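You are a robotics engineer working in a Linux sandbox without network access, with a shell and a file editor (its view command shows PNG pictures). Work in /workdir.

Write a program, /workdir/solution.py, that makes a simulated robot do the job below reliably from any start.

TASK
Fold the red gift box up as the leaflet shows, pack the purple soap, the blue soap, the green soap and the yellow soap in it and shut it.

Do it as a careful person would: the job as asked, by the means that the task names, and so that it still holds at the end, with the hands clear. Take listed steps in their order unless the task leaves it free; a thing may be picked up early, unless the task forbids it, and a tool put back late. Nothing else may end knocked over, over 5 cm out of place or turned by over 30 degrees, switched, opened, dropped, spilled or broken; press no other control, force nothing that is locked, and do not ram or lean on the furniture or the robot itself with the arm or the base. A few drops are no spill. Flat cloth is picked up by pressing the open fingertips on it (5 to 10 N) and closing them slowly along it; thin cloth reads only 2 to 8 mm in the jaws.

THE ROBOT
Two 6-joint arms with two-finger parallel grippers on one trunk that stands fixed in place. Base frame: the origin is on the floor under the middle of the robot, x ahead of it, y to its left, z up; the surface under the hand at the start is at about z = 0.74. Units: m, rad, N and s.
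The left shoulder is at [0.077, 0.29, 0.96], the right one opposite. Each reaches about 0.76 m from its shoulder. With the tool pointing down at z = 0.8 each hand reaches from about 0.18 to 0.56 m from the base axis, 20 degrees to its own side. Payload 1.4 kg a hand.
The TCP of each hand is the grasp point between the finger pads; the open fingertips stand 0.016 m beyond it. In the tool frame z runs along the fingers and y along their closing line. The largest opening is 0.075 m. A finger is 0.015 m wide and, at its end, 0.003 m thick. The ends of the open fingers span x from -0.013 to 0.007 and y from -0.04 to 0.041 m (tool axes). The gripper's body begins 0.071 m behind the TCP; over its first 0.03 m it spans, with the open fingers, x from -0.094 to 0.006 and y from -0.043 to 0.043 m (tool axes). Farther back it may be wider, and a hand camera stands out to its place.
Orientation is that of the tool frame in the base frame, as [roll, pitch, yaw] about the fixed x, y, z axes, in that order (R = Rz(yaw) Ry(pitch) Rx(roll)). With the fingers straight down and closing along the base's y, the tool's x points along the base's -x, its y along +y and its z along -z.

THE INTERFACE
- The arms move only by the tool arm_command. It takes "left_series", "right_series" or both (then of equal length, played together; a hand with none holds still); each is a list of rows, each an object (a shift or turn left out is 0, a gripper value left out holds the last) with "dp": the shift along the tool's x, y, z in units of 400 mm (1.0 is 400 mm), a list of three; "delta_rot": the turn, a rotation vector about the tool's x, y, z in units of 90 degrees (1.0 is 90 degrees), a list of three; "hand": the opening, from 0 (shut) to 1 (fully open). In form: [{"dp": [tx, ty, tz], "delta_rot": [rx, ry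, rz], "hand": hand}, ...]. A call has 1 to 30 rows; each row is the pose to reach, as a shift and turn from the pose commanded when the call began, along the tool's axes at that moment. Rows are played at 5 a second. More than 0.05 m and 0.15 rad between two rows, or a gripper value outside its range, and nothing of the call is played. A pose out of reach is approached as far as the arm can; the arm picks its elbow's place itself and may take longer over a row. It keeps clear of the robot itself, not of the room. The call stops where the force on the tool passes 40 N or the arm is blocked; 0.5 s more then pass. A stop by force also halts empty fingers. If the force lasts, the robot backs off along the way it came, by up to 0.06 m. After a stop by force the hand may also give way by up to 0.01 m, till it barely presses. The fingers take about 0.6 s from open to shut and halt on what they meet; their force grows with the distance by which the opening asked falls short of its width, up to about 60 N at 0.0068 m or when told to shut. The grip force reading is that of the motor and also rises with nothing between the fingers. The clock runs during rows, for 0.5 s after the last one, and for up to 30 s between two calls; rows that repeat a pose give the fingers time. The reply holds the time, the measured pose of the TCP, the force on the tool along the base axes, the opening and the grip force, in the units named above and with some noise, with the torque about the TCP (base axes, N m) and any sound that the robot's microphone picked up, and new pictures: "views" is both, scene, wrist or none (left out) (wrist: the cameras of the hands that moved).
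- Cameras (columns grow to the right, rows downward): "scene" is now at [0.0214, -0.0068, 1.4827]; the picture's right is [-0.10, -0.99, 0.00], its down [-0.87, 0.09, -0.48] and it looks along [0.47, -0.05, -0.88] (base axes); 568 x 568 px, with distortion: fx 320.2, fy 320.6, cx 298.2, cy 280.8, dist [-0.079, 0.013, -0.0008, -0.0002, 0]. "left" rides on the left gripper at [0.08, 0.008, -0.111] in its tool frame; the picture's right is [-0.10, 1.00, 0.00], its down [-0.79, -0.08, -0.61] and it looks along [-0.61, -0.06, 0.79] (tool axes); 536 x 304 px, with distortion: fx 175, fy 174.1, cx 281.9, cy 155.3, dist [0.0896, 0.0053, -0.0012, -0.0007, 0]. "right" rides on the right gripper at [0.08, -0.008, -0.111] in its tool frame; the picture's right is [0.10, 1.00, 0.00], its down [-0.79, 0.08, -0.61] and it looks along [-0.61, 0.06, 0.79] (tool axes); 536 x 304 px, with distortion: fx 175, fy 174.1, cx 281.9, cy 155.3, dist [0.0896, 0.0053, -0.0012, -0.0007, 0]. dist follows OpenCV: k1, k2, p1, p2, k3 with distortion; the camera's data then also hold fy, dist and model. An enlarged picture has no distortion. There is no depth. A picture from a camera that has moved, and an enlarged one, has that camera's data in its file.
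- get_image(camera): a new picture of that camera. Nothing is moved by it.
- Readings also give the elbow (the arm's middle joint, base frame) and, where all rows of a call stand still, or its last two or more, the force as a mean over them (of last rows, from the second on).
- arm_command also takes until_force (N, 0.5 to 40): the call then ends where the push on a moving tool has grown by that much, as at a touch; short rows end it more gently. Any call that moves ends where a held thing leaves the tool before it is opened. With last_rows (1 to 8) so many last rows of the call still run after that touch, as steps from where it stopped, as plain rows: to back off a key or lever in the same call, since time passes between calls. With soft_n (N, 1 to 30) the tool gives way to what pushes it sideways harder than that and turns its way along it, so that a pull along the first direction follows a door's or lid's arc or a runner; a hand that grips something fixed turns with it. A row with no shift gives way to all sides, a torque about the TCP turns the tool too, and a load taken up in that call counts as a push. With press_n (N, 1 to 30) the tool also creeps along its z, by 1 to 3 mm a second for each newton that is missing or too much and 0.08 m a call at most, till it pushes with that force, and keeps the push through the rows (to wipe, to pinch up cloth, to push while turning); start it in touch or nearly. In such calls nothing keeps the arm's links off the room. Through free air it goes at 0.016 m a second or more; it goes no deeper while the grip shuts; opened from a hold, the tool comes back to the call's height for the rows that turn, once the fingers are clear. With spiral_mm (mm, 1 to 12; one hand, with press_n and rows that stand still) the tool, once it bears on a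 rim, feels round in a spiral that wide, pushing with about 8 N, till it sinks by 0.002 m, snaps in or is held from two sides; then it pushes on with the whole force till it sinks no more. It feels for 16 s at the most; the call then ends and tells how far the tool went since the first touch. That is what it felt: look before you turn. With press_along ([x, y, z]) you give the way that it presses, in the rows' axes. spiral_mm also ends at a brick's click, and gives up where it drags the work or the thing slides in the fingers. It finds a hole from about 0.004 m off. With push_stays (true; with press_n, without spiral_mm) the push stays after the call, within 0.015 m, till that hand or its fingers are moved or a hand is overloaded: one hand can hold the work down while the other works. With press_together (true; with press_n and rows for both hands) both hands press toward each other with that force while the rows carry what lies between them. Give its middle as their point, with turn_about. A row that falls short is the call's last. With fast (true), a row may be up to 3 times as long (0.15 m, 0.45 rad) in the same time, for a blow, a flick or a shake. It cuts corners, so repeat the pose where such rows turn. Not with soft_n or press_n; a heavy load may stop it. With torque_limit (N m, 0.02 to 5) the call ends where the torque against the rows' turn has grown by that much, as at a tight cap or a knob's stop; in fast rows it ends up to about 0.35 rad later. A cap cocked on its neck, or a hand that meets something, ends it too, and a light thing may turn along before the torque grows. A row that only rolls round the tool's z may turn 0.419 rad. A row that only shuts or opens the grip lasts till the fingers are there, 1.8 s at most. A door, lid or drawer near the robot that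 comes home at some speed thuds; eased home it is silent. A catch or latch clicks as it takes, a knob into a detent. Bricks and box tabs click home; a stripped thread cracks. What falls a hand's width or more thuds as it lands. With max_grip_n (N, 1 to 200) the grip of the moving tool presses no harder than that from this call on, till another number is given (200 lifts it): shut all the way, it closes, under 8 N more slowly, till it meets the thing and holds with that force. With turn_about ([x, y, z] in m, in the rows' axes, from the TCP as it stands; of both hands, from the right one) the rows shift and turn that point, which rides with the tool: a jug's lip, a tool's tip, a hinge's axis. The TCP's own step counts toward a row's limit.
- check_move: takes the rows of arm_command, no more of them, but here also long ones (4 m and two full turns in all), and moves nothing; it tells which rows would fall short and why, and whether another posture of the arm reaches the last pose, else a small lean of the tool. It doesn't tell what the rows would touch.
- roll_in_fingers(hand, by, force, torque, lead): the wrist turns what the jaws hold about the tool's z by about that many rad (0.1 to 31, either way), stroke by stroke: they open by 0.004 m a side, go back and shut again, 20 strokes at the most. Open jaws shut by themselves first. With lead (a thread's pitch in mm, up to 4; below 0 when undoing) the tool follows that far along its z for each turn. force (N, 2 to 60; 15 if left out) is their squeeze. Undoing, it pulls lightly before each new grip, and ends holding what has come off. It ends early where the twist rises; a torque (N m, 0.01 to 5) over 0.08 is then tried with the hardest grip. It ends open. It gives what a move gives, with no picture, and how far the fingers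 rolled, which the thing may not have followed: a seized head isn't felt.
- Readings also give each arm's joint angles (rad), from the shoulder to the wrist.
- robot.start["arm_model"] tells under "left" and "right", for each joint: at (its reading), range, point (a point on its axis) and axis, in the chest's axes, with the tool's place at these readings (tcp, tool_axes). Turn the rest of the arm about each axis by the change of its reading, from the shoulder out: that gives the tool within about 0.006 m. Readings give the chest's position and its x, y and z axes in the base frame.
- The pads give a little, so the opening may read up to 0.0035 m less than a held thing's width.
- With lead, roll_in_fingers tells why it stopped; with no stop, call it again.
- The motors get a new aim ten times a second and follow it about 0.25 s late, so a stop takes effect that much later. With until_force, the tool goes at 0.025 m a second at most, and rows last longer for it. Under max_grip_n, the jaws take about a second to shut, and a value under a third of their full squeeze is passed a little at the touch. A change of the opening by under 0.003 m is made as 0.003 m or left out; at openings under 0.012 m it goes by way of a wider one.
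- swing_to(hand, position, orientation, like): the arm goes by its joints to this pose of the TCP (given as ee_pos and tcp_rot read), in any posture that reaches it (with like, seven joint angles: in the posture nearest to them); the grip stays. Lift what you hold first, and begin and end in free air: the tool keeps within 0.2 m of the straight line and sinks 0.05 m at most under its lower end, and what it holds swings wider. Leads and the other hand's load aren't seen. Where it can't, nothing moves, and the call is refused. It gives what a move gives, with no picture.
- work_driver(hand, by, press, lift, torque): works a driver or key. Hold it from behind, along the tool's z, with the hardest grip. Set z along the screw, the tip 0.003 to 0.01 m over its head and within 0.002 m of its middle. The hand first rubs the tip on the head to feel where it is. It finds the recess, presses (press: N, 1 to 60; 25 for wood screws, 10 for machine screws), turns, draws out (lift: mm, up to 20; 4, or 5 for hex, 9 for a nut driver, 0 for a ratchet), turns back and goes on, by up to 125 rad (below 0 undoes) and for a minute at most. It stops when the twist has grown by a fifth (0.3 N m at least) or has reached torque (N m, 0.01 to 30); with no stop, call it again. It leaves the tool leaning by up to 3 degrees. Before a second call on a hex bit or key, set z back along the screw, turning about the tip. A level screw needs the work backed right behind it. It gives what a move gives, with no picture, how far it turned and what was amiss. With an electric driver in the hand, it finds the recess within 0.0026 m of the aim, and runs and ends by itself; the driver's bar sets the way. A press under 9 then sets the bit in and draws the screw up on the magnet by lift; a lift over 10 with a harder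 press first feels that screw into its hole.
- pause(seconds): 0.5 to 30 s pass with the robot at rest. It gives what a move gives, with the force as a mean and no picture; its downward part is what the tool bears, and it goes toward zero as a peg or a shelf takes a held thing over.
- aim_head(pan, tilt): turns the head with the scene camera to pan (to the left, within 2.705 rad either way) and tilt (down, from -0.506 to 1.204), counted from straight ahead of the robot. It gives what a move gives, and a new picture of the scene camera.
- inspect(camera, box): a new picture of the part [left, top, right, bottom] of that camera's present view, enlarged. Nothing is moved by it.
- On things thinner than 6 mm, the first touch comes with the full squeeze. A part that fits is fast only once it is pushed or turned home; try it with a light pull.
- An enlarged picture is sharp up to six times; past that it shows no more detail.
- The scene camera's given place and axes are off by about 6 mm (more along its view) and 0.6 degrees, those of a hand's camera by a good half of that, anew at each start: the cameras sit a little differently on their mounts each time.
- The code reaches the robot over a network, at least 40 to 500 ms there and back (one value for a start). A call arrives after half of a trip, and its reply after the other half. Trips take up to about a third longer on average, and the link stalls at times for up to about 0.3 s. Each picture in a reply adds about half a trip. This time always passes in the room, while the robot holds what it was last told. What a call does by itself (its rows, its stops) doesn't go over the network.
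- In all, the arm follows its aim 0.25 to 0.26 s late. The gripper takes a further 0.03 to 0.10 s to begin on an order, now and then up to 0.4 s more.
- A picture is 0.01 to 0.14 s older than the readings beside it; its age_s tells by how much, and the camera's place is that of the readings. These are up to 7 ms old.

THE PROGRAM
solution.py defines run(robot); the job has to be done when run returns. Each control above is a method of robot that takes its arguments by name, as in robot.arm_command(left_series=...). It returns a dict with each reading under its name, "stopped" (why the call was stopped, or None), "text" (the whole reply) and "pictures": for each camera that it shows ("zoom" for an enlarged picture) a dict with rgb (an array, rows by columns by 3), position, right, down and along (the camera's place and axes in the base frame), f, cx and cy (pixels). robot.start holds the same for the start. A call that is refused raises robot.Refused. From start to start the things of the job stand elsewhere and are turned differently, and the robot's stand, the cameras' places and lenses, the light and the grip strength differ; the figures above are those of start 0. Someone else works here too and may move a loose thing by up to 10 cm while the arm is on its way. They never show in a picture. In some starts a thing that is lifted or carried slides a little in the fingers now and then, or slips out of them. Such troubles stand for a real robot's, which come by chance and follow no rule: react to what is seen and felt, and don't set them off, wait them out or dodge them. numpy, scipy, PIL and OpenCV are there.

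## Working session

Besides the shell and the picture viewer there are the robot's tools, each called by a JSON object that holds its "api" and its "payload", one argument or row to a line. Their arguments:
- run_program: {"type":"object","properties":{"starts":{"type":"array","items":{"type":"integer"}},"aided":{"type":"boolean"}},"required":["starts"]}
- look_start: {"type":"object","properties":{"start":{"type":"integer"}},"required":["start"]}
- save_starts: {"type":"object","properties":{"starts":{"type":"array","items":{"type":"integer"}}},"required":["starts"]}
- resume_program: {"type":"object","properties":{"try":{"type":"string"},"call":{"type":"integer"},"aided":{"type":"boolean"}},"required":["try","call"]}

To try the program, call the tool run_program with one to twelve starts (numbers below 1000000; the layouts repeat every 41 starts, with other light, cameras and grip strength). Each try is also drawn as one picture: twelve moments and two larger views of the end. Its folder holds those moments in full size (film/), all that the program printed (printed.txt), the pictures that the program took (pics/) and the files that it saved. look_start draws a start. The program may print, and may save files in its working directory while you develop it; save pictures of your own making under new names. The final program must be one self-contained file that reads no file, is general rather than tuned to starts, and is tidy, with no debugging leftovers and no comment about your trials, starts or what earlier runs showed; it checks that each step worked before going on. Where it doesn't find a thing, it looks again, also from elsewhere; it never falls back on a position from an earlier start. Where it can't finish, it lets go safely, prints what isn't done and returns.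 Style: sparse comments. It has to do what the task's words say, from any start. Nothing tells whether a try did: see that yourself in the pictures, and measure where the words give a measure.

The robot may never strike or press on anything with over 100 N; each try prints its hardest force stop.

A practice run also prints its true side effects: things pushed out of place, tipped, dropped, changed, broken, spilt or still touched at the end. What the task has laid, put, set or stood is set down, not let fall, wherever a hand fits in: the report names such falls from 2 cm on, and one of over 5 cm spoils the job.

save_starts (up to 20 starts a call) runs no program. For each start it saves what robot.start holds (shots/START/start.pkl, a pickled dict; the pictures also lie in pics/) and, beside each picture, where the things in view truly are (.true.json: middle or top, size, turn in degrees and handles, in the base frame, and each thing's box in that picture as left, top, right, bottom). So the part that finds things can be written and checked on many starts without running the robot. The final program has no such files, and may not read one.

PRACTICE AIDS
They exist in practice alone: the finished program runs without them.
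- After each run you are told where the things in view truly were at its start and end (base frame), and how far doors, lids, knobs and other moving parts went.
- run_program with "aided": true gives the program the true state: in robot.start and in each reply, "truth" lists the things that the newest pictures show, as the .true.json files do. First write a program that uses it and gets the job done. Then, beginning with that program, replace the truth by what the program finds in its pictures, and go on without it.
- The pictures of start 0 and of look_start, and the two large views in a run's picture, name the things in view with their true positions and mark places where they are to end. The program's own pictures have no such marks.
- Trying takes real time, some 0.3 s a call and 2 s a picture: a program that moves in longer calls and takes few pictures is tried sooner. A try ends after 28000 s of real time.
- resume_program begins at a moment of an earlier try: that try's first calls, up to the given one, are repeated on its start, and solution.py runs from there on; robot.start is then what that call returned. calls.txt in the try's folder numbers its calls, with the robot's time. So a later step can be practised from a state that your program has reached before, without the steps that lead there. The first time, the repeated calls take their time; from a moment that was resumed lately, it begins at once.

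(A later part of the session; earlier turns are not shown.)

```bash
cd /workdir && cat src/l_soap.py dev/harness.py dev/stub.py dev/x_sides.py dev/x_seat.py mk.py
```

```text
SPOTS = [(x, y) for y in (42, -25) for x in (-37, 37)]
OPEN_FOR_SOAP, SHUT_ON_SOAP, OFF_SOAP = 0.07, 0.03, 0.055


def soap_grips():
    """Poses of a hand in a soap's axes; the jaws close across its width."""
    flip, tilt, along = every((0, 180), range(-49, 50, 7), (-0.013, 0, 0.013))
    R = turn(flip[:, None] * DEG * UP) @ turn(tilt[:, None] * DEG * EY) @ np.diag([-1.0, 1, -1])
    height = -0.005 + 0.007 * np.abs(np.sin(tilt * DEG))
    return pose(np.c_[along, 0 * along, height], R), -np.abs(tilt) / 14 - np.abs(along) * 100


def stances(T, rolls, pitches=(0,)):
    """A soap at T, also tipped a little with one edge still down."""
    roll, pitch = every(rolls, pitches) * DEG
    R = turn(roll[:, None] * EX) @ turn(pitch[:, None] * EY)
    return T @ pose(UP * (np.abs(R[:, 2]) @ SOAP / 2 - SOAP[2] / 2)[:, None], R), -(np.abs(roll) + np.abs(pitch)) * 12


def soap_points(T):
    return apply(T, every((-0.5, -0.17, 0.17, 0.5), (-0.5, 0, 0.5), (-0.5,)).T * SOAP)


def carry_way(rig, name, hand, first, last, grip):
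    """The hand's poses from above the soap to above its goal, as low as is clear; or None."""
    arm = rig.arm[hand]
    ends = arm.solve(np.array([first, last]))
    poses = arm.at(np.linspace(*ends, int(np.abs(ends[1] - ends[0]).max() / 0.1 + np.linalg.norm(gap(first, last)[:3]) / 0.025) + 3))
    under = np.array([soap_points(T) for T in poses @ inv(grip)])
    poses, under = shifted(poses, UP * (TABLE - under[..., 2].min(1))[:, None]), under - UP * (under[..., 2].min(1) - TABLE)[:, None, None]
    blocks = rig.box.blocks() + rig.room.soap_blocks([name]) + rig.room.fixtures
    heights = np.full(len(poses), np.inf)
    for height in (0.085, 0.064, 0.036, 0.015):
        clear = distances(under + height * UP, blocks).min(1) > 0.012 + 0.013 * (under[..., 2].min(1) + height < TABLE + 0.03)
        clear &= rig.merit(hand, shifted(poses, height * UP), SOAP[1], without=[name]) > 1
        heights[clear] = height
    if np.isinf(heights).any():
        return None
    heights = np.max([np.pad(heights, 2, "edge")[i:i + len(heights)] for i in range(5)], 0)
    return shifted(poses, heights[:, None] * UP)


def plan_carry(rig, name, goals, likings):
    """The best way to take a soap to one of these poses: the hand, its poses on the way and the goal."""
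    grips, liking = soap_grips()
    starts, start_liking = stances(rig.room.soaps[name], (0, -11, 11))
    options = []
    for hand in SIDE:
        merit = rig.merit(hand, starts[:, None] @ grips, OPEN_FOR_SOAP, without=[name], touching=True)
        value = np.where(merit > 0, np.minimum(merit, 8) + start_liking[:, None] + liking, -99)
        for g in np.argsort(-value.max(0))[:max(12, 3000 // len(goals))]:
            s = np.argmax(value[:, g])
            if value[s, g] < -90:
                break
            merit = rig.merit(hand, goals @ grips[g], OFF_SOAP, without=[name], touching=True)
            total = np.where(merit > 0, np.minimum(merit, 8) + likings + value[s, g], -99)
            options += [(total[k], hand, g, s, k) for k in np.argsort(-total)[:2] if total[k] > -90]
    for _, hand, g, s, k in sorted(options, reverse=True)[:25]:
        first, last = starts[s] @ grips[g], goals[k] @ grips[g]
        way = carry_way(rig, name, hand, first, last, grips[g])
        if way is not None:
            return hand, first, way, last, goals[k]
    return None


def level(T, height):
    return pose(np.r_[T[:2, 3], height + SOAP[2] / 2], frame(UP, T[:3, 0]))


def carry(rig, name, hand, first, way, last, goal):
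    def holding():
        return SOAP[1] - 0.007 < rig.width(hand) < SOAP[1] + 0.008

    rig.travel(hand, shifted(first, 0.05 * UP), OPEN_FOR_SOAP)
    if soap_still_there(rig, name, hand):
        down = between(shifted(first, 0.05 * UP), first, 0.015) + [first] + [(first, SHUT_ON_SOAP)] * 4
        across = between(first, way[0], 0.015) + list(way[1:])
        lower = between(way[-1], shifted(last, 0.001 * UP), 0.012) + [last]
        if all(rig.play({hand: rows}) and holding() for rows in (down, across, lower)):
            rig.play({hand: [(last, OFF_SOAP)] * 4 + between(last, shifted(last, 0.07 * UP), 0.02)})
            rig.room.soaps[name] = level(goal, TABLE + 2 * HALF_CARD * in_tray(rig.box, goal))
        else:
            if holding():
                rig.move(hand, shifted(rig.where(hand), -0.08 * UP), step=0.008, until_force=12)
            rig.back_off(hand)
    rig.stand_aside(hand)
    see_soaps(rig)


def in_tray(box, T):
    return np.abs(apply(inv(box.T), T[:3, 3])[:2]).max() < 0.085


def packed(box, T):
    """Whether a soap lies flat in the tray and leaves room for the wings and the flap."""
    P = apply(inv(box.T), soap_points(T)) / MM
    return np.abs(P[:, 0]).max() < 78.5 and P[:, 1].min() > -64 and P[:, 1].max() < 83 and P[:, 2].max() < 8


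def table_spots(rig, name, passed):
    """Poses on the table that are clear of the other soaps and of these points."""
    room = rig.room
    middle = apply(inv(room.edge), [0.4, 0, 0])[1]
    depth, along, yaw = every(np.arange(0.045, 0.42, 0.025), middle + np.arange(-0.7, 0.7, 0.025), np.arange(0, 180, 30) * DEG)
    P = apply(room.edge, np.c_[depth, along, 0 * depth + SOAP[2] / 2])
    reach = np.min([np.hypot(P[:, 0] - 0.06, P[:, 1] - y) for y in (-0.3, 0.3)], 0)
    near = (reach < 0.66) & (P[:, 0] > 0.26) & (distances(P, room.fixtures) > 0.08)
    spots = pose(P[near], turn(yaw[near, None] * UP))
    P = np.array([soap_points(T) for T in spots])
    clear = cKDTree(passed[:, :2]).query(P[..., :2], distance_upper_bound=0.1)[0].min(1) > 0.022
    clear &= distances(P, room.soap_blocks([name])).min(1) > 0.028
    return spots[clear], reach[near][clear]


def set_down_elsewhere(rig, name, passed, toward):
    """Takes a soap to a free spot that is easy to reach and near the given point."""
    spots, reach = table_spots(rig, name, passed)
    liking = -np.maximum(reach - 0.48, 0) * 40 - np.linalg.norm(spots[:, :2, 3] - toward[:2], axis=1) * 15
    best = np.argsort(-liking)[:120]
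    goals = np.concatenate([spots[best], spots[best] @ pose(R=turn(np.pi * UP))])
    plan = plan_carry(rig, name, goals, np.tile(liking[best], 2)) if len(best) else None
    if plan:
        carry(rig, name, *plan)
    return bool(plan)


def draw_nearer(rig, name):
    """Draws a soap that no hand can take hold of toward the robot."""
    T, room = rig.room.soaps[name], rig.room
    R = leaning(rig.rng, 4000, 68)
    poses = resting(T[:3, 3] + UP * SOAP[2] / 2 + np.zeros((len(R), 3)), R)
    blocks = rig.box.blocks() + room.soap_blocks([name]) + room.fixtures
    options = []
    for hand in SIDE:
        merit = rig.merit(hand, poses, 0, touching=True)
        ways = np.argsort(-merit)[:60]
        shoulder = unit([0.06 - T[0, 3], 0.3 * SIDE[hand] - T[1, 3], 0])
        for angle, length in every(np.arange(-60, 61, 15) * DEG, (0.03, 0.06, 0.09, 0.12)).T:
            shift = length * turn(angle * UP) @ shoulder
            P = soap_points(T) + UP * 0.003 + np.linspace(0.3, 1, 6)[:, None, None] * shift
            if distances(P, blocks).min() > 0.012 and room.depth(T[:3, 3] + shift) > 0.05:
                both = np.minimum(merit[ways], rig.merit(hand, shifted(poses[ways], shift), 0, touching=True))
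                if both.max() > 0:
                    options.append((min(both.max(), 8) + shift @ shoulder * 100, hand, ways[np.argmax(both)], tuple(shift)))
    if not options:
        return False
    _, hand, k, shift = max(options)
    slide(rig, hand, poses[k], np.array(shift), 7)
    room.soaps[name] = shifted(T, shift)
    see_soaps(rig)
    return True


def clear_the_table(rig, passed, toward):
    """Moves the soaps that lie where the box or the fingers will pass."""
    for _ in range(16):
        tree = cKDTree(passed[:, :2])
        names = [name for name, T in rig.room.soaps.items() if tree.query(soap_points(T)[:, :2])[0].min() < 0.012]
        names.sort(key=lambda name: rig.room.soaps[name][0, 3])
        if not (any(set_down_elsewhere(rig, name, passed, toward) for name in names)
                or any(draw_nearer(rig, name) for name in names)):
            return


def free_spots(rig, name):
    """Poses in the tray that are clear of the other soaps, with how much they are liked."""
    box, goals, likings = rig.box, [], []
    for (x, y), flip in itertools.product(SPOTS, (0, np.pi)):
        T = pose(box.point(x, y, 3) + UP * SOAP[2] / 2, box.T[:3, :3] @ turn(flip * UP))
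        if distances(soap_points(T) + 0.005 * UP, rig.room.soap_blocks([name])).min() > 0.002:
            poses, liking = stances(T, (0, -12, 12), (0, -9, 9, -18, 18))
            goals.append(poses)
            likings.append(liking)
    return (np.concatenate(goals), np.concatenate(likings)) if goals else None


def pack_one(rig, name):
    spots = free_spots(rig, name)
    plan = spots and plan_carry(rig, name, *spots)
    if plan:
        carry(rig, name, *plan)
    return bool(plan)


def pack(rig):
    for _ in range(24):
        see_box(rig)
        names = [name for name, T in rig.room.soaps.items() if not packed(rig.box, T)]
        if not names:
            return
        names.sort(key=lambda name: np.linalg.norm(rig.room.soaps[name][:2, 3] - rig.box.T[:2, 3]))
        rim = rim_of(rig.box)
        around = np.r_[rim[rim[:, 2] < TABLE + 0.06], apply(rig.box.T, every(*[np.arange(-0.1, 0.11, 0.02)] * 2, (0,)).T)]
        if not (any(pack_one(rig, name) for name in names)
                or any(set_down_elsewhere(rig, name, around, rig.box.T[:3, 3]) for name in names)
                or any(draw_nearer(rig, name) for name in names)):
            break
    raise Failed("the soaps are not all in the box")


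import pickle,base64,time,traceback
np.set_printoptions(precision=3,suppress=True,linewidth=200)
NAMES={'right side':'side+','left side':'side-','right front ear':'front ear+','left front ear':'front ear-','right back ear':'back ear+','left back ear':'back ear-','front wall':'front','wall top':'rim','inner wall':'inner','back wall':'back','lid':'lid','right lid wing':'wing+','left lid wing':'wing-','lid flap':'flap'}
short=lambda n:n.replace('front ear','fe').replace('back ear','be')
LOGF=open('log.txt','w'); OBS=[]; BRIEF=[]; T_START=time.time()
def log(*a): print(*a,file=LOGF,flush=True)
def brief(s): BRIEF.append(s); log('##',s)
G=globals()
def hook(name,owner=None):
    def deco(f):
        old=getattr(owner,name) if owner else G.get(name)
        g=lambda *a,**k:f(old,*a,**k)
        if owner: setattr(owner,name,g)
        else: G[name]=g
    return deco
Rig.n=0; Rig.watch=None; Rig.truth=None
@hook('call',Rig)
def _(old,s,name,**k):
    r=old(s,name,**k); s.n+=1
    more=[l for l in r['text'].split('\n') if not l.startswith(('left_','right_','chest','head pan','clock')) and 'joints allow' not in l and not l.startswith('stops so far')]
    if more and name=='arm_command':
        log('  !',s.n,' | '.join(more)[:260]); t=' '.join(more)
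        BRIEF.append('!%d:'%s.n+('slip' if 'held thing' in t else 'reach' if 'out of reach' in t else 'stop' if r['stopped'] else t.replace('heard: ','')[:14]))
    if 'truth' in r and r.get('pictures'): s.truth=r['truth']
    return r
def true_box(s,prior):
    T={t['name'][13:] or 'box':t for t in s.truth if t['name'].startswith('red')}; A={NAMES[k]:v['now'] for k,v in T.items() if k in NAMES}; P=prior.T
    if 'box' in T: c=T['box']['centre']; P=lying(c[0],c[1],T['box']['yaw']*DEG)
    B=prior.but(A,P)
    if 'back' not in A and 'lid' in T:
        c=T['lid']['centre']; l=B.angles['lid']*DEG; y=apply(inv(P),c)[1]-0.0865
        B=B.but({'back':(np.arctan2(c[2]-0.7415,y)-np.arctan2(0.0816*np.sin(l),0.048+0.0816*np.cos(l)))/DEG})
    return B,set(A),T.get('box',{}).get('tilt',0)
def true_soaps(s): return [pose(t['centre'],turn([0,0,t['yaw']*DEG])) for t in s.truth if t['name']=='soap']
def fmt(B,names): return ','.join('%.0f'%B.angles[n] for n in names)
def keep(s,tag,pic,**more):
    OBS.append(dict(tag=tag,n=s.n,pic={**{k:v for k,v in pic.items() if k!='rgb'},'png':cv2.imencode('.png',pic['rgb'][:,:,::-1])[1].tobytes()},truth=s.truth,balls=s.balls(),
        prior=s.box and (s.box.T,s.box.angles),soaps=dict(s.room.soaps),reply={k:v for k,v in s.reply.items() if k not in('pictures','truth')},arm={h:(s.arm[h].errors,s.arm[h].mount) for h in SIDE},**more))
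def zoom_on(s,P):
    c=s.robot.start['pictures']['scene'] if not hasattr(s,'scene') else s.scene; v=View(c,camera_pose(c),np.ones(3)); u=v.project(P); lo,hi=u.min(0)-14,u.max(0)+14; half=max((hi-lo).max()/2,48); m=np.clip((lo+hi)/2,half,v.size-half)
    return s.call('inspect',camera='scene',box=[int(x) for x in(*(m-half),*(m+half))])['pictures']['zoom']
def state(s): return pickle.dumps({**{k:v for k,v in s.__dict__.items() if k not in('robot','reply','arm','room','box','truth','watch')},'arm':{h:s.arm[h].__dict__ for h in SIDE},'room':s.room.__dict__,'box':(s.box.T,s.box.angles)})
def checkpoint(s,tag):
    open(f'ck{s.n}.pkl','wb').write(state(s)); log('CK',s.n,tag,'t=%.0f clock=%.0f'%(time.time()-T_START,s.reply['clock'])); pickle.dump(OBS,open('obs.pkl','wb'))
def restore(s):
    d=pickle.loads(base64.b64decode(STATE))
    for h in SIDE: s.arm[h].__dict__.update(d['arm'][h])
    s.room.__dict__.update(d.pop('room')); s.box=Box(*d.pop('box')); d.pop('arm'); s.__dict__.update(d)
def where_in(s,h):
    B=s.box.T; W=inv(B)@s.where(h); return (W[:3,3]*1000+[0,0,1.5])
RAW=[]
@hook('advance',Stroke)
def _(old,k,end,*a):
    s=k.rig; job=k.job; R=s.box.T[:3,:3].T
    for e in [*range(k.done+CHUNK,end,CHUNK),end]:
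        miss=old(k,e,*a); j=e-1; mark=job.work.marks.get(e,''); t=''; B=None
        if WATCH==2 and mark!='table' and k.loads[k.hand][j].any() or WATCH and mark in('held','deepest','rolled','latch','ajar') or WATCH==3:
            s.truth=None; picture_of(s,'scene'); tr=s.truth or []; B,seen,tilt=true_box(s,s.box) if tr else (s.box,set(),0)
            if not set(job.moving)<=seen: picture_of(s,k.hand); s.truth=tr+[x for x in s.truth or [] if x['name'] not in {y['name'] for y in tr}]; B,seen,tilt=true_box(s,s.box)
            t='true %s d %s%s'%(','.join('%.0f'%B.angles[n] if n in seen else '?' for n in job.moving+[n for n in ALSO if n not in job.moving]),(R@(B.T-s.box.T)[:3,3]*1000).round()[:2],' tilt %s'%tilt if tilt else '')
        eh=R@(s.where(k.helper)-k.poses[k.helper][j])[:3,3]*1000; i=lambda v:' '.join('%d'%round(x) for x in v)
        log('    ',s.n,j,mark,'plan',fmt(job.work.boxes[j],job.moving),t,'e[%s] L[%s] x[%s] F[%s] | e[%s] F[%s]'%(i(-R@miss*1000),i(R@k.loads[k.hand][j,:3]),i(R@k.extra),i(R@s.reply[k.hand+'_force']),i(eh),i(R@s.reply[k.helper+'_force'])))
        RAW.append(dict(job=job.moving,j=j,mark=mark,hand=k.hand,plan=job.work.boxes[j].angles,true=B and (B.T,{n:B.angles[n] for n in seen}),box=s.box.T,opening=k.openings[k.hand][j],
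            h={h:dict(asked=s.asked[h],read=s.arm[h].read(s.reply),errors=s.arm[h].errors,goal=k.poses[h][j],load=k.loads[h][j],F=s.reply[h+'_force']) for h in SIDE}))
    return miss
@hook('perform')
def _(old,s,job,h,a,b):
    checkpoint(s,'before '+job.moving[0]); z=job.work.poses[a,len(job.work.boxes)//3]; p=job.helper.poses[b,9]
    log('  job',job.moving[0],h,'z',z[:3,2].round(2),'x',z[:3,0].round(1),'p',(z[:2,3]*1e3).round(),'| pin',(p[:2,3]*1e3).round(),p[:3,2].round(2),'from',fmt(s.box,job.moving))
    BRIEF.append(short(job.moving[-1] if len(job.moving)==1 else {3:job.moving[0],5:'roll'}[len(job.moving)] if 'lid' not in job.after or job.after['lid']<60 else 'lid')+h[0].upper())
    old(s,job,h,a,b); pickle.dump(RAW,open('raw.pkl','wb'))
def edge_xy(s,T): return '%.0f,%.0f,%.0f'%(*(apply(inv(s.room.edge),T[:3,3])[:2]*1e3),wrap(np.arctan2(T[1,0],T[0,0])-np.arctan2(s.room.edge[1,0],s.room.edge[0,0])-np.pi)/DEG)
for _name in('tow_box','drag_blank'):
    @hook(_name)
    def _(old,s,goal,_name=_name): checkpoint(s,_name); log('  ',_name,edge_xy(s,s.box.T),'->',edge_xy(s,goal)); BRIEF.append(_name[:3]); old(s,goal)
@hook('carry')
def _(old,s,n,h,f,w,l,g):
    checkpoint(s,'carry'); log('  carry',n,h,edge_xy(s,s.room.soaps[n]),'->',edge_xy(s,g),'leans %.0f %.0f tip %.0f'%(lean_of(f),lean_of(l),np.arccos(min(1,g[2,2]))/DEG)); old(s,n,h,f,w,l,g)
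    d=gap(g,s.room.soaps[n]); brief('%s%s(%.0f)'%('PK' if in_tray(s.box,g) else 'pk',h[0].upper(),np.linalg.norm(d[:2])*1e3)); log('     off',(g[:3,:3].T@d[:3]*1e3).round(),'%.0f'%(wrap(d[5],np.pi)/DEG))
@hook('draw_nearer')
def _(old,s,n):
    T=s.room.soaps[n]; r=old(s,n)
    if r: brief('draw(%.0f)'%(np.linalg.norm(gap(T,s.room.soaps[n])[:2])*1e3))
    return r
@hook('plan_places')
def _(old,s,jobs):
    if not hasattr(s,'plan'): s.plan=old(s,jobs)
    log('plan',[(short(n),edge_xy(s,P@HOME)) for n,P in s.plan[0].items()]); return s.plan
def run(robot):
    if STATE:
        for h in(*SIDE,'scene'): robot.start.setdefault('pictures',{}).setdefault(h,dict(position=[0,0,0],right=[1,0,0],down=[0,1,0],along=[0,0,1]))
    s=Rig(robot)
    if STATE: restore(s); G['survey']=G['calibrate']=lambda s:None
    try: MAIN(s); brief('DONE')
    except (Failed,robot.Refused) as e: brief('FAILED %s'%e); log(traceback.format_exc())
    except Exception: brief('ERROR '+traceback.format_exc()[-700:])
    pickle.dump(OBS,open('obs.pkl','wb'))
    if LOOK_AWAY:
        try: s.robot.aim_head(pan=2.6,tilt=-0.4)
        except Exception: pass
    print(' '.join(BRIEF),'| n=%d clock=%.0f t=%.0f'%(s.n,s.reply['clock'],time.time()-T_START))
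CHUNK=99; LOOK_AWAY=False; WATCH=1; ALSO=[]; MAIN=lambda s:do_the_job(s)
def survey(s):
    st=s.robot.start; s.truth=st['truth']; s.box=true_box(s,Box(HOME))[0]; s.white={c:View(p,None).white for c,p in st['pictures'].items()}; s.scene=st['pictures']['scene']
    T,edge,y=min(LAYS,key=lambda l:np.abs(l[0]-s.box.T).sum()); s.room.edge=edge
    s.room.fixtures=[(edge@pose([0.343,y,0],turn([0,34*DEG,0]))@pose([0.1,0,0.165]),np.array([0.1,0.21,0.165])),(edge@pose([0.63,0,0]),np.array([0.1,2,2]))]
    keep(s,'start',s.scene); s.room.soaps=dict(enumerate(true_soaps(s))); s.stand_aside(); keep(s,'survey',picture_of(s,'scene')); s.room.soaps=dict(enumerate(true_soaps(s)))
    keep(s,'blank',zoom_on(s,s.box.corners())); keep(s,'soaps',zoom_on(s,np.concatenate([soap_points(T) for T in s.room.soaps.values()]))); log('soaps',len(s.room.soaps))
def see_box(s,names=()):
    pic=zoom_on(s,s.box.corners()); keep(s,'box',pic,names=list(names)); B,seen,tilt=true_box(s,s.box); d=gap(s.box.T,B.T); s.box=B
    log('  box',s.n,edge_xy(s,B.T),'moved',(B.T[:3,:3].T@d[:3]*1e3).round()[:2],'%.1f'%(d[5]/DEG),'tilt',tilt,' '.join('%s %.0f%s'%(short(n),B.angles[n],'?'*(n not in seen)) for n in CREASES if abs(B.angles[n])>0.6))
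    if names: BRIEF[-1]+='='+fmt(B,names[:3])
def see_soaps(s):
    picture_of(s,'scene'); now=true_soaps(s); free=dict(s.room.soaps)
    while now and free:
        _,n,k=min((np.linalg.norm(T[:2,3]-U[:2,3]),n,k) for n,T in free.items() for k,U in enumerate(now)); s.room.soaps[n]=now.pop(k); del free[n]
    keep(s,'soaps',zoom_on(s,np.concatenate([soap_points(T) for T in s.room.soaps.values()])))
def box_still_there(s,h):
    keep(s,'ready',picture_of(s,h),hand=h); B=true_box(s,s.box)[0]; d=gap(s.box.T,B.T)
    if np.linalg.norm(d[:2])>0.004: brief('boxmoved%.0f'%(np.linalg.norm(d[:2])*1e3)); return False
    return True
def soap_still_there(s,n,h):
    keep(s,'hover',picture_of(s,h),hand=h,name=n); d=min([np.linalg.norm(T[:2,3]-s.room.soaps[n][:2,3]) for T in true_soaps(s)]+[1])
    if d>0.004: brief('soapmoved%.0f'%(d*1e3))
    return d<=0.004
@hook('calibrate')
def _(old,s):
    old(s)
    for h,a in s.arm.items(): log('cal',h,len(a.views),(a.errors[:6]/DEG).round(1),(a.errors[6:9]*1e3).round(1),(a.errors[12:]*1e3).round(1),'res',[round(1e3*np.linalg.norm((a.camera(r)@inv(a.mount)-v@inv(a.mount))[:3,3]),1) for r,v in a.views])
    brief('cal%d/%d'%tuple(len(a.views) for a in s.arm.values()))
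WATCH=2
def MAIN(s):
    survey(s); calibrate(s); jobs=nominal_jobs(); places,passed=plan_places(s,jobs); clear_the_table(s,passed,places['lid'][:3,3])
    fold(s,list(places)[:4],jobs,places); checkpoint(s,'end')
def variant(s,name,lean,tilt,length=48.2):
    G['TILTS']=tilt; rng=np.random.default_rng(0); box=s.box.but(T=HOME)
    work=lever(box,[name],length,[rising(0,16)],13,lambda a:0.3,((lean,0),),(-35,0,35),rng,2)
    if not len(work.poses): return
    job=Job(work,pin(work,(-50,-55),(50,55),20,rng,box.frames[name][:3,1]),[name],{})
    sc,h,a,b=best_way(s,job,s.box.place,s.room.soap_blocks(),True)
    return Stroke(s,job,h,a,b) if h else None
def MAIN(s):
    name='side+'; out=s.box.frames[name][:3,0]; i=lambda v:' '.join('%.1f'%x for x in v); B=np.array([out,np.cross(UP,out),UP])
    for lean,tilt in((8,(-30,)),(8,(30,)),(16,(-20,)),(16,(20,)),(8,(-10,0,10)),(16,(-10,0,10))):
        k=variant(s,name,lean,tilt)
        if not k: log('none',lean,tilt); continue
        h,o=k.hand,k.helper; log('VAR',lean,tilt,h,(s.box.T[:3,:3].T@k.poses[h][8][:3,2]).round(2),(s.box.T[:3,:3].T@k.poses[h][8][:3,0]).round(2))
        for who in(o,h): s.travel(who,k.poses[who][0],k.openings[who][0])
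        k.advance(5); miss=k.advance(7); lift=-(miss[2]+0.002); T=shifted(k.poses[h][8],lift*UP); at=T[:3,3]+out*0.025; tq=lambda F:np.cross(at-T[:3,3],F)
        raw=lambda:i(B@(s.arm[h].true(s.arm[h].read(s.reply))-T)[:3,3]*1e3)+' F '+i(B@s.reply[h+'_force'])
        log('   lift %.1f'%(lift*1e3),raw())
        for R,f,z in((7,6,0),(14,6,0),(14,3,0),(14,0,0),(14,-1,1.5),(14,-2,3),(14,-3,6),(14,-3,10)):
            F=-f*UP-R*out; s.play({h:[s.loaded(h,shifted(T,z*MM*UP),F,tq(F))]*2}); t=''
            if z>=3: picture_of(s,h); t='%.1f'%true_box(s,s.box)[0].angles[name]
            log('   R',R,f,z,raw(),t)
            if (s.where(h)-T)[:3,3]@out<-0.016: break
        s.play({h:[T,k.poses[h][3],k.poses[h][2]]})
        s.play({h:[k.poses[h][2]],o:[k.poses[o][1]]}); see_box(s)
# mk.py [aided] [EXTRA.py] [RUN:CALL]   -> solution.py with the dev harness
import sys,glob,base64,pickle,py_compile,numpy as np
A=sys.argv[1:]; src=''.join(open(f).read().rstrip()+'\n\n\n' for f in sorted(glob.glob('/workdir/src/[a-w]_*.py')))
if A==['final']: out=src.rstrip()+'\n'
else:
    ck=[a for a in A if ':' in a]; st=None
    if ck: run,n=ck[0].split(':'); st=base64.b64encode(open(glob.glob(f'/workdir/runs/{run}*/ck{n}.pkl')[0],'rb').read()).decode()
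    out=src+f'STATE={st!r}\n'+open('/workdir/dev/harness.py').read()
    if 'aided' in A:
        L=pickle.load(open('/workdir/dev/lay.pkl','rb')); L=[(l['T'].tolist(),l['edge'].tolist(),float((np.linalg.inv(l['edge'])@l['leaflet'])[1,3])) for l in L.values()]
        out+=f'LAYS=[(np.array(a),np.array(b),c) for a,b,c in {L!r}]\n'+open('/workdir/dev/stub.py').read()
    for a in A:
        if a.endswith('.py'): out+=open(a).read()
open('/workdir/solution.py','w').write(out); py_compile.compile('/workdir/solution.py',doraise=True); print(len(out.split('\n')),'lines')
```

```bash
cd /workdir && cat src/e_camera.py src/f_see.py dev/lay.py dev/S.py dev/mont.py dev/dry.py dev/fake.py; ls shots/0 shots/0/pics; cat old/dev1/p2.py
```

```text
def camera_pose(picture):
    R = Rotation.from_matrix(np.c_[picture["right"], picture["down"], picture["along"]]).as_matrix()
    return pose(picture["position"], R)


class View:
    """A picture with the pose that its camera is believed to have."""

    def __init__(self, picture, T, white=None):
        self.T = T
        self.f = np.array([picture["f"], picture.get("fy", picture["f"])])
        self.centre = np.array([picture["cx"], picture["cy"]])
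        self.dist = np.zeros(5) if picture.get("dist") is None else np.array(picture["dist"], float)
        self.rgb = cv2.GaussianBlur(picture["rgb"].astype(np.float32), (0, 0), 0.7) + 4
        self.size = np.array(self.rgb.shape[1::-1])
        self.white = self.neutral() if white is None else white
        self.rgb /= self.white

    def neutral(self):
        """The colour of the walls and the floor, which are grey."""
        pixels = self.rgb[::4, ::4].reshape(-1, 3)
        pixels = pixels[(pixels.sum(1) > np.percentile(pixels.sum(1), 50)) & (pixels.max(1) < 254)]
        tint = np.log(pixels / pixels[:, 1:2])
        middle = np.median(tint, 0)
        return np.exp(np.median(tint[np.abs(tint - middle).max(1) < 0.08], 0)).astype(np.float32)

    def project(self, P, T=None):
        T = self.T if T is None else T
        local = (np.asarray(P, float) - T[:3, 3]) @ T[:3, :3]
        x, y = np.moveaxis(local[..., :2] / np.maximum(local[..., 2:], 1e-3), -1, 0)
        k1, k2, p1, p2, k3 = self.dist
        r2 = np.minimum(x * x + y * y, 4)
        s = 1 + r2 * (k1 + r2 * (k2 + r2 * k3))
        return np.stack([x * s + 2 * p1 * x * y + p2 * (r2 + 2 * x * x),
                         y * s + p1 * (r2 + 2 * y * y) + 2 * p2 * x * y], -1) * self.f + self.centre

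    def on_plane(self, pixels, z):
        xy = (np.asarray(pixels, float).reshape(-1, 1, 2) - self.centre) / self.f
        xy = cv2.undistortPoints(xy, np.eye(3), self.dist)[:, 0]
        rays = np.c_[xy, np.ones(len(xy))] @ self.T[:3, :3].T
        return self.T[:3, 3] + rays * ((z - self.T[2, 3]) / np.minimum(rays[:, 2:], -1e-3))

    def inside(self, pixels, border=2):
        return ((pixels > border) & (pixels < self.size - 1 - border)).all(-1)

    def sample(self, pixels):
        where = [pixels[..., 1], pixels[..., 0]]
        return np.stack([map_coordinates(self.rgb[..., i], where, order=1, mode="nearest") for i in range(3)], -1)


def tints(rgb):
    return np.log(rgb[..., 0] / rgb[..., 1]), np.log(rgb[..., 1] / rgb[..., 2])


def is_red(rgb):
    warm, yellow = tints(rgb)
    return (warm > 0.5) & (yellow > -0.2) & (yellow < 0.4)


def is_wood(rgb):
    warm, yellow = tints(rgb)
    return (np.abs(warm - 0.15) < 0.11) & (np.abs(yellow - 0.25) < 0.12) & (rgb[..., 1] > 35)


def rim_points(step=0.005):
    """Points along the panels' outlines with their outward directions, in each panel's own axes."""
    panel, points, outward = [], [], []
    for i, name in enumerate(PANELS):
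        for a, b in zip(OUTLINE[name], np.roll(OUTLINE[name], -1, 0)):
            n = int(np.linalg.norm(b - a) / step)
            for t in (np.arange(n) + 0.5) / n if n > 1 else ():
                panel.append(i)
                points.append(a + (b - a) * t)
                outward.append(np.cross(unit(b - a), UP))
    return np.array(panel), np.array(points), np.array(outward)


RIM_PANEL, RIM_POINTS, RIM_OUT = rim_points()


def first_hit(F, eye, P):
    """Which panel each ray from the eye through P meets first (-1: none), and at what part of the way."""
    hit, part = np.full(len(P), -1), np.full(len(P), 9.0)
    for i, name in enumerate(PANELS):
        R, origin = F[i, :3, :3], F[i, :3, 3]
        e, d = (eye - origin) @ R, (P - eye) @ R
        middle, half = EXTENT[name][0][:3, 3], EXTENT[name][1]
        d = np.where(np.abs(d) < 1e-9, 1e-9, d)
        a, b = (middle - half - e) / d, (middle + half - e) / d
        t, end = np.minimum(a, b).max(1), np.maximum(a, b).min(1)
        met = (t < end) & (t > 0) & (t < part)
        if name[:4] in ("wing", "flap", "inne") or "ear" in name:
            for k in np.flatnonzero(met):
                at = (e + d[k] * (t[k] + end[k]) / 2)[:2] / MM
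                met[k] = cv2.pointPolygonTest(np.float32(OUTLINE[name][:, :2] / MM), at, True) > -0.5
        hit[met], part[met] = i, t[met]
    return hit, part


def hidden(eye, P, balls, plate=True):
    """Whether the robot is in the way from the eye to each point."""
    ray = P - eye
    length = np.linalg.norm(ray, axis=1)
    ray = ray / length[:, None]
    out = np.zeros(len(P), bool)
    if balls is not None:
        centres = balls[:, :3] - eye
        along = np.clip(ray @ centres.T, 0.03, length[:, None])
        miss = dot(centres, centres) - 2 * along * (ray @ centres.T) + along ** 2
        out = (miss < (balls[:, 3] + 0.005) ** 2).any(1)
    if plate and eye[2] > 1.3:
        out |= (eye + ray * ((0.85 - eye[2]) / ray[:, 2:]))[:, 0] < 0.168
    return out


def stacked(box):
    return np.array(list(box.frames.values()))


def placed(F, panel, local):
    return (F[panel, :3, :3] @ local[..., None])[..., 0] + F[panel, :3, 3]


def contour(view, T, box, balls):
    """The edges that the camera should see: panel, point, pixel, outward normal and what lies beyond."""
    F, eye = stacked(box), T[:3, 3]
    R = F[RIM_PANEL, :3, :3]
    toward = ((eye - placed(F, RIM_PANEL, RIM_POINTS))[:, None] @ R)[:, 0]
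    face = np.sign(toward[:, 2:]) * np.where(dot(toward, RIM_OUT) > 0, -1, 1)[:, None]
    local = RIM_POINTS + face * UP * HALF_CARD
    P = placed(F, RIM_PANEL, local)
    along, out = (R @ np.cross(UP, RIM_OUT)[..., None])[..., 0], (R @ RIM_OUT[..., None])[..., 0]
    aside = unit(np.cross(along, P - eye))
    aside *= np.sign(dot(aside, out + R[..., 2] * face))[:, None]
    pixel = view.project(P, T)
    tangent = view.project(P + MM * along, T) - pixel
    normal = unit(tangent[:, ::-1] * [1, -1] + 1e-9)
    normal *= np.sign(dot(view.project(P + MM * aside, T) - pixel, normal))[:, None]
    keep = view.inside(pixel, 5) & ((P - eye) @ T[:3, 2] > 0.03) & (np.abs(dot(along, unit(P - eye))) < 0.95)
    keep[keep] = ~hidden(eye, P[keep], balls)
    panel, local, P, aside, pixel, normal = (v[keep] for v in (RIM_PANEL, local, P, aside, pixel, normal))
    own, part = first_hit(F, eye, P - 1.2 * MM * aside)
    beyond = first_hit(F, eye, P + 3.5 * MM * aside)[0]
    keep = (own == panel) & ((beyond < 0) | (np.abs(dot(F[beyond, :3, 2], F[panel, :3, 2])) < 0.9))
    return tuple(v[keep] for v in (panel, local, pixel, normal, beyond))


def match_edges(view, T, box, balls, reach):
    """For each expected edge point the nearby edge in the picture, with a weight."""
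    panel, local, pixel, normal, beyond = contour(view, T, box, balls)
    s = np.arange(-reach - 3, reach + 3.1, 0.5)
    rgb = view.sample(pixel[:, None] + s[None, :, None] * normal[:, None])
    warm, shade, s = tints(rgb)[0], np.log(rgb[..., 0]), s[6:-6]
    inner, outer = np.s_[:, 3:-9], np.s_[:, 9:-3]
    outline = (warm[inner] - warm[outer]) * (is_red(rgb[:, 1:-11]) & ~is_red(rgb[:, 11:-1]))
    fold = np.abs(shade[inner] - shade[outer]) * (is_red(rgb[inner]) & is_red(rgb[outer]))
    strength = np.where((beyond < 0)[:, None], outline / 0.2, fold / 0.07)
    j, i = np.argmax(strength * np.exp(-0.5 * (s / reach) ** 2), 1), np.arange(len(panel))
    window = rgb[i[:, None], j[:, None] + np.arange(1, 12)]
    level = np.where((beyond < 0)[:, None], window[..., 1] - 0.4 * window[..., 0], window[..., 0])
    step = level[:, -1:] - level[:, :1]
    share = np.clip((level - level[:, :1]) / np.where(np.abs(step) < 1, 1, step), -0.2, 1.2).mean(1)
    found = pixel + (s[j] + (0.5 - share) * 5.5)[:, None] * normal
    good = (strength[i, j] > 1) & view.inside(found, 3) & ((beyond >= 0) | (window[:, -1, 1] > window[:, 0, 1]))
    weight = np.where(beyond < 0, 1.0, 0.4)
    return (panel[good], local[good], found[good], normal[good], weight[good]), len(panel)


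def fit(views, model, spread, balls, reaches, x=None):
    """Fits model(x), which gives a box and a pose for each view, to the edges in the views.
    Returns x, its uncertainty and the counts of matched and of expected edge points."""
    x = np.zeros(len(spread)) if x is None else x
    for reach in reaches:
        box, poses = model(x)
        matches = [match_edges(view, T, box, balls, reach) for view, T in zip(views, poses)]

        def misfit(x):
            box, poses = model(x)
            F = stacked(box)
            return np.concatenate([
                dot(view.project(placed(F, panel, local), T) - found, normal) * weight
                for view, T, ((panel, local, found, normal, weight), _) in zip(views, poses, matches)])

        for _ in range(3):
            r = misfit(x)
            J = np.array([misfit(x + 0.01 * d) - r for d in np.diag(spread)]).T / 0.01
            w = 0.3 / (1 + (r / max(reach / 5, 0.6)) ** 2)
            H = J.T @ (J * w[:, None]) + np.eye(len(x))
            x = x - np.linalg.solve(H, J.T @ (r * w) + x / spread) * spread
    return x, np.sqrt(np.diag(np.linalg.inv(H))) * spread, int((np.abs(r) < 1).sum()), sum(n for _, n in matches)


def fit_camera(view, box, balls, loose=1.0):
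    """The camera's true pose, found from the box in its picture."""
    spread = loose * np.r_[[0.01] * 3, [0.06] * 3]
    tries = [(0, 0)] if loose < 0.5 else [(0, 0), (0.06, 0), (-0.06, 0), (0, 0.06), (0, -0.06)]

    def model(x):
        return box, [nudged(view.T, x)]

    fits = [fit([view], model, spread, balls, (12, 8, 5, 3, 2), np.r_[0, 0, 0, view.T[:3, :2] @ t]) for t in tries]
    x, doubt, matched, expected = max(fits, key=lambda f: f[2])
    return nudged(view.T, x), doubt, matched, expected


GRID = 0.0025
PLAN = np.stack(np.meshgrid(np.arange(-0.1, 1.0, GRID), np.arange(-0.8, 0.8, GRID), [TABLE], indexing="ij"), -1)[:, :, 0]


def from_above(view, balls):
    """The table's plane as seen from straight above, and where it is in sight."""
    pixels = view.project(PLAN)
    seen = view.inside(pixels) & ((PLAN - view.T[:3, 3]) @ view.T[:3, 2] > 0.3)
    seen[seen] = ~hidden(view.T[:3, 3], PLAN[seen], balls)
    return view.sample(pixels), seen


def find_edge(view, balls):
    """The table's edge on the robot's side, as a pose whose x axis points onto the table."""
    rgb, seen = from_above(view, balls)
    wood = cv2.medianBlur(np.uint8(is_wood(rgb) & seen), 5).astype(bool)
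    warm, yellow = tints(rgb)
    floor = seen & (np.abs(warm) < 0.2) & (yellow < 0.1)
    border = wood & cv2.dilate(np.uint8(floor), np.ones((5, 5))).astype(bool)
    border &= ~cv2.erode(np.uint8(wood), np.ones((3, 3))).astype(bool)
    rim, top = PLAN[border][:, :2], PLAN[wood][::20, :2]
    if len(rim) < 40:
        return None
    best = (0, 0, 0)
    for angle in np.arange(-80, 80, 0.5) * DEG:
        inward = [np.cos(angle), np.sin(angle)]
        depths = rim @ inward
        first = np.percentile(top @ inward, 1)
        for depth in first + np.arange(-0.02, 0.01, 0.002):
            best = max(best, ((np.abs(depths - depth) < 0.003).sum() * (0.03 < depth < 0.55), angle, depth))
    count, angle, depth = best
    if count < 30:
        return None
    inward = np.array([np.cos(angle), np.sin(angle)])
    line = rim[np.abs(rim @ inward - depth) < 0.004]
    normal = np.linalg.svd(line - line.mean(0))[2][1]
    normal *= np.sign(normal @ inward)
    depth = line.mean(0) @ normal
    return pose(np.r_[normal * depth * 1.02, TABLE], frame(UP, np.r_[normal, 0]))


exec(open('/workdir/dev/S.py').read())
def draw(s,ax=None,boxes=(),S=400):
    im=np.full((S,int(S*1.4),3),255,np.uint8); px=lambda P:np.int32(np.c_[(0.7-np.array(P)[:,1])*S,(0.95-np.array(P)[:,0])*S])
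    L=LAY[s%41]; E=L['edge']
    cv2.fillPoly(im,[px(apply(E,[[0,-1,0],[0,1,0],[0.53,1,0],[0.53,-1,0]]))],(170,210,235))
    for B,c in [(Box(L['T']),(60,60,220))]+[(B,(0,150,0)) for B in boxes]:
        for n,F in B.frames.items(): cv2.polylines(im,[px(apply(F,OUTLINE[n]))],True,c)
    sq=np.array([[1,1,0],[1,-1,0],[-1,-1,0],[-1,1,0]])
    for T in L['soaps']: cv2.fillPoly(im,[px(apply(T,sq*SOAP/2))],(160,60,60))
    if L['leaflet'] is not None: cv2.polylines(im,[px(apply(L['leaflet'],sq*[0.091,0.21,0]))],True,(0,0,0))
    cv2.polylines(im,[px(sq*[0.114,0.41,0]+[0.054,0,0])],True,(90,90,90))
    for y in(-.3,.3): cv2.circle(im,tuple(px([[0.06,y]])[0]),int(0.49*S),(200,200,200))
    cv2.putText(im,str(s),(5,20),0,0.7,(0,0,0),2); return im
if os.path.exists('/workdir/dev/lay.pkl'): LAY=pickle.load(open('/workdir/dev/lay.pkl','rb'))
else:
    LAY={}
    for s in range(41):
        st=start(s); th=truth(s); b=[t for t in th if t['name']=='red gift box']; 
        for f in('left','right'):
            th=th+json.load(open(f'/workdir/shots/{s}/pics/000_{f}.true.json'))['things']
        g=lambda n:{tuple(t['centre']):t for t in th if t['name']==n}.values()
        b=list(g('red gift box'))[0]; T=lying(*b['centre'][:2],b['yaw']*DEG)
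        balls=np.concatenate([np.c_[spheres(h,joints(h,Arm(h,st).read(st))[0],0.075),RADII] for h in SIDE])
        c=st['pictures']['scene']; v=View(c,camera_pose(c)); E=find_edge(v,balls); lf=list(g('gift box leaflet'))
        ang=None if E is None else np.arctan2(E[1,0],E[0,0])/DEG
        a=0 if s in(0,6,12,17,19,21,26,29,39) else -45; n=np.array([np.cos(a*DEG),np.sin(a*DEG),0])
        d=round((np.array(lf[0]['centre'])@n-0.434)/0.05)*0.05 if lf else 0.2 if s in(39,2) else round(E[:3,3]@n/0.05)*0.05
        print(s,ang and round(ang,1),E is not None and round(E[:3,3]@n,3),round(d,2),len(g('soap')),len(lf),lf and lf[0]['yaw'])
        LAY[s]=dict(T=T,edge=pose(n*d+[0,0,TABLE],frame(UP,n)),soaps=[pose(t['centre'],turn([0,0,t['yaw']*DEG])) for t in g('soap')],leaflet=pose(lf[0]['centre'],turn([0,0,(lf[0]['yaw']+90)*DEG])) if lf else pose(n*(d+0.434)+np.cross(UP,n)*(T[:3,3]@np.cross(UP,n)-0.055)+0.875*UP,frame(UP,n)))
    pickle.dump(LAY,open('/workdir/dev/lay.pkl','wb'))
if __name__=='__main__' and len(sys.argv)>1 and sys.argv[1]=='all':
    ims=[draw(s,S=260) for s in range(41)]+[draw(0,S=260)*0]
    cv2.imwrite('pics/m.png',np.vstack([np.hstack(ims[i:i+6]) for i in range(0,42,6)]))
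import glob,json,pickle,os,sys
for _f in sorted(glob.glob('/workdir/src/[a-w]_*.py')): exec(compile(open(_f).read(),_f,'exec'))
np.set_printoptions(precision=3,suppress=True,linewidth=200)
def load(p):
    c=json.load(open(p+'.json')); c={k:(np.array(v) if isinstance(v,list) else v) for k,v in c.items()}
    c['rgb']=cv2.imread(p+'.png')[:,:,::-1].copy(); return c
def start(s): return pickle.load(open(f'/workdir/shots/{s}/start.pkl','rb'))
def truth(s): return json.load(open(f'/workdir/shots/{s}/pics/000_scene.true.json'))['things']
import sys,cv2,numpy as np
# usage: mont.py cols width files...
cols=int(sys.argv[1]); w=int(sys.argv[2]); ims=[]
for f in sys.argv[3:]:
    im=cv2.imread(f); im=cv2.resize(im,(w,int(im.shape[0]*w/im.shape[1])),interpolation=cv2.INTER_AREA if w<im.shape[1] else cv2.INTER_CUBIC)
    g=np.percentile(im,97); im=(255*np.clip(im/max(g,60),0,1)**0.75).astype(np.uint8)
    cv2.putText(im,f.split('/')[-1][:-4],(3,14),0,0.5,(0,255,255),1); ims.append(im)
rows=[]
for i in range(0,len(ims),cols):
    r=ims[i:i+cols]; h=max(x.shape[0] for x in r)
    r=[np.pad(x,((0,h-x.shape[0]),(0,0),(0,0))) for x in r]+[np.zeros((h,w,3),np.uint8)]*(cols-len(r))
    rows.append(np.hstack(r))
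cv2.imwrite('/workdir/pics/m.png',np.vstack(rows))
# kinematic dry run of the whole program: python dev/dry.py STARTS...
exec(open('/workdir/dev/fake.py').read())
import time,traceback
short=lambda n:n.replace('front ear','fe').replace('back ear','be')
class Bot:
    class Refused(Exception): pass
    def __init__(s,n): s.start=start(n); s.r={k:v for k,v in s.start.items() if k!='pictures'}; s.rows=0; s.calls=0
    def arm_command(s,**k):
        r=dict(s.r,stopped=None,text='',heard='click click' if k.get('max_grip_n')==9 else ''); s.calls+=1
        for h in SIDE:
            S=k.get(h+'_series')
            if not S: continue
            assert 1<=len(S)<=30
            T0=pose(r[h+'_ee_pos'],Rotation.from_euler('xyz',r[h+'_tcp_rot']).as_matrix()); last=T0
            for row in S:
                T=T0@pose(np.array(row['dp'])*0.4,turn(np.array(row['delta_rot'])*np.pi/2)); d=gap(last,T); last=T
                assert np.linalg.norm(d[:3])<=0.05 and np.linalg.norm(d[3:])<=0.15,d
                if leeway(joints(h,T@TIP))<-4: OUT.append('REACH!')
            r[h+'_ee_pos']=T[:3,3]; r[h+'_tcp_rot']=Rotation.from_matrix(T[:3,:3]).as_euler('xyz'); w=S[-1]['hand']*JAWS; r[h+'_opening']=0.044 if abs(w-SHUT_ON_SOAP)<1e-6 and CARRY else w
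        s.rows+=len(k.get('left_series') or k['right_series']); s.r=r; return r
CARRY=False; OUT=[]
def survey(rig):
    f=fake(N); rig.room=f.room; rig.box=f.box; rig.stand_aside()
def calibrate(rig): pass
def see_box(rig,names=()): pass
def see_soaps(rig): pass
def box_still_there(rig,hand): return True
def soap_still_there(rig,name,hand): return True
def edge_xy(rig,p): return '%.0f,%.0f'%tuple((apply(inv(rig.room.edge),p)[:2]-[0,apply(inv(rig.room.edge),LAY[N%41]['T'][:3,3])[1]])*1e3)
def wrap_(name,f):
    old=globals()[name]
    def g(*a,**k):
        global CARRY
        OUT.append(f(*a,**k)); CARRY=name=='carry'; return old(*a,**k)
    globals()[name]=g
wrap_('perform',lambda rig,job,h,a,b:short(list(job.after)[0])+h[0].upper())
wrap_('tow_box',lambda rig,g:'tow[%s]'%edge_xy(rig,g[:3,3])); wrap_('drag_blank',lambda rig,g:'drag[%s]'%edge_xy(rig,g[:3,3]))
wrap_('carry',lambda rig,n,h,f,w,l,g:'%s%d%s(%s;%.0f/%.0f/%.0f)'%('PACK' if in_tray(rig.box,g) else 'park',n,h[0].upper(),'' if in_tray(rig.box,g) else edge_xy(rig,g[:3,3]),lean_of(f),lean_of(l),np.arccos(min(1,g[2,2]))/DEG))
wrap_('draw_nearer',lambda rig,n:'draw%d'%n)
_adv=Stroke.advance
Stroke.advance=lambda k,*a:0*_adv(k,*a)
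JOBS=nominal_jobs(); nominal_jobs=lambda:JOBS
_mk={}
for _n,_f in list(MAKERS.items()): MAKERS[_n]=lambda box,name,rng:JOBS[name]
if __name__=='__main__':
  for N in map(int,sys.argv[1:]):
    OUT.clear(); t=time.time(); b=Bot(N); rig=Rig(b)
    try: do_the_job(rig); OUT.append('OK')
    except Failed as e: OUT.append('FAILED '+str(e))
    print(N,' '.join(OUT),'| rows %d calls %d %.0fs'%(b.rows,b.calls,time.time()-t),flush=True)
    pickle.dump((rig.room,rig.box.T,rig.box.angles),open(f'/tmp/dry{N}.pkl','wb'))
exec(open('/workdir/dev/lay.py').read().split("if __name__")[0])
class FakeRobot:
    def __init__(s,n): s.start=start(n)
def fixtures(edge,y):
    return [(edge@pose([0.343,y,0],turn([0,34*DEG,0]))@pose([0.1,0,0.165]),np.array([0.1,0.21,0.165])),(edge@pose([0.63,0,0]),np.array([0.1,2,2]))]
def fake(n):
    L=LAY[n%41]; r=Rig(FakeRobot(n)); r.room.edge=L['edge']; r.room.fixtures=fixtures(L['edge'],apply(inv(L['edge']),L['leaflet'][:3,3])[1]); r.box=Box(L['T'])
    r.room.soaps=dict(enumerate(L['soaps'])); return r
def all_jobs(rng):
    B=Box(HOME); J=[]
    for make,names in STAGES:
        for n in names: j=make(B,n,rng); B=B.but(j.after); J.append((n,j))
    return J
def explain(r,j,place,b):
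    sc,h,a,c=b
    if h is None: print('none'); return
    S={}
    for tag,hand,path,w in(('W',h,j.work,a),('H',OTHER[h],j.helper,c)):
        T=place@path.poses[w]; q=r.arm[hand].solve(T); qa=q+give(hand,q,loads_at(place,path.loads[w])); P,Q=spheres(hand,q,path.openings),spheres(hand,qa,path.openings); S[tag]=P,Q
        k=len(T)//3; z=path.poses[w,k,:3,2]
        print('  ',tag,hand[0],'lik %.1f spare %.0f lee %.0f/%.0f fix %.0f self %.0f/%.0f'%(path.liking[w],path.spare[w],leeway(q).min(),leeway(qa).min(),r.room.off_fixtures(P).min()*1e3,off_itself(P).min()*1e3,off_itself(Q).min()*1e3),'z',z.round(2),'x',path.poses[w,k,:3,0].round(1),'p',(path.poses[w,k,:2,3]*1e3).round(),'q',qa[np.argmin(leeway(qa))].round(2))
    print('   score %.1f fit %.0f arms %.0f/%.0f'%(sc,box_fits(r.room,j.corners,place),*[apart(S['W'][i],RADII,S['H'][i],RADII).min()*1e3-8 for i in(0,1)]))
def at(r,d,al,y):
    E=r.room.edge; c=apply(inv(E),r.box.T[:3,3]); p=apply(E,[d,c[1]+al,0]); return Box(lying(p[0],p[1],np.arctan2(E[1,0],E[0,0])+np.pi+y*DEG)).place
shots/0:
pics
start.pkl

shots/0/pics:
000_left.json
000_left.png
000_left.true.json
000_right.json
000_right.png
000_right.true.json
000_scene.json
000_scene.png
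000_scene.true.json
def straddle(B,name,inset,lean,w,k,along=0,up=0):
    F=B.but({name:0}).frames()[name]; o,u=F[:3,0],F[:3,2]; f=lean*DEG
    z=-(u*np.cos(f)+o*np.sin(f)); c=o*np.cos(f)-u*np.sin(f)
    p=apply(F,[-inset*MM,along*MM,(1.5+up+3*max(0,-np.sin(f)))*MM])
    return tool(p+c*w*MM/2,z,k*F[:3,1]),p
def push(b,h,T,p,F,M=(0,0,0)):
    return b.loaded(h,T,F,np.cross(p-T[:3,3],F)+M)
def run(robot):
    import time; t0=time.time()
    b=Dev(robot); B=b.box; name='side+'
    opts=[(min(b.merit(h,np.array([straddle(B,name,12,l,66,k,0,2)[0] for l in(4,-15,-35)]),0.066,touching=True)),h,k) for h in SIDE for k in(1,-1)]
    print(opts); _,h,k=max(opts); ax=B.frames()[name][:3,1]
    T,p=straddle(B,name,12,3,68,k); b.travel(h,shifted(T,0.03*UP),0.068); b.move(h,shifted(T,0.006*UP),rest=1); b.sh(h)
    mid=p+0.25*2*(T[:3,3]-p)
    b.move(h,push(b,h,T,mid,-10*UP),step=0.005,rest=1); b.sh(h); b.move(h,push(b,h,T,mid,-24*UP),step=0.005,rest=1); b.sh(h)
    T,p=straddle(B,name,12,3,60,k); b.move(h,push(b,h,T,mid,-24*UP),0.054,rest=6,max_grip_n=14); b.sh(h,'shut'); print(b.reply[h+'_grip_force']); b.see(pose_too=False)
    b.zoom(h,b.arm[h].read(b.reply)[:3,3],100)
    for l in(0,-5,-10,-17,-25,-35):
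        T,p=straddle(B,name,12,l,b.width(h)*1000,k); b.move(h,push(b,h,T,p,-24*UP,-ax*min(0.4,0.02*(3-l))),b.width(h)-0.004,step=0.01,rest=1); b.sh(h,l); b.see(pose_too=False)
    b.zoom(h,b.arm[h].read(b.reply)[:3,3],100)
    b.move(h,T,0.07,rest=2,max_grip_n=200); b.move(h,shifted(T,0.04*UP)); b.see(); b.save(); print(time.time()-t0)
```

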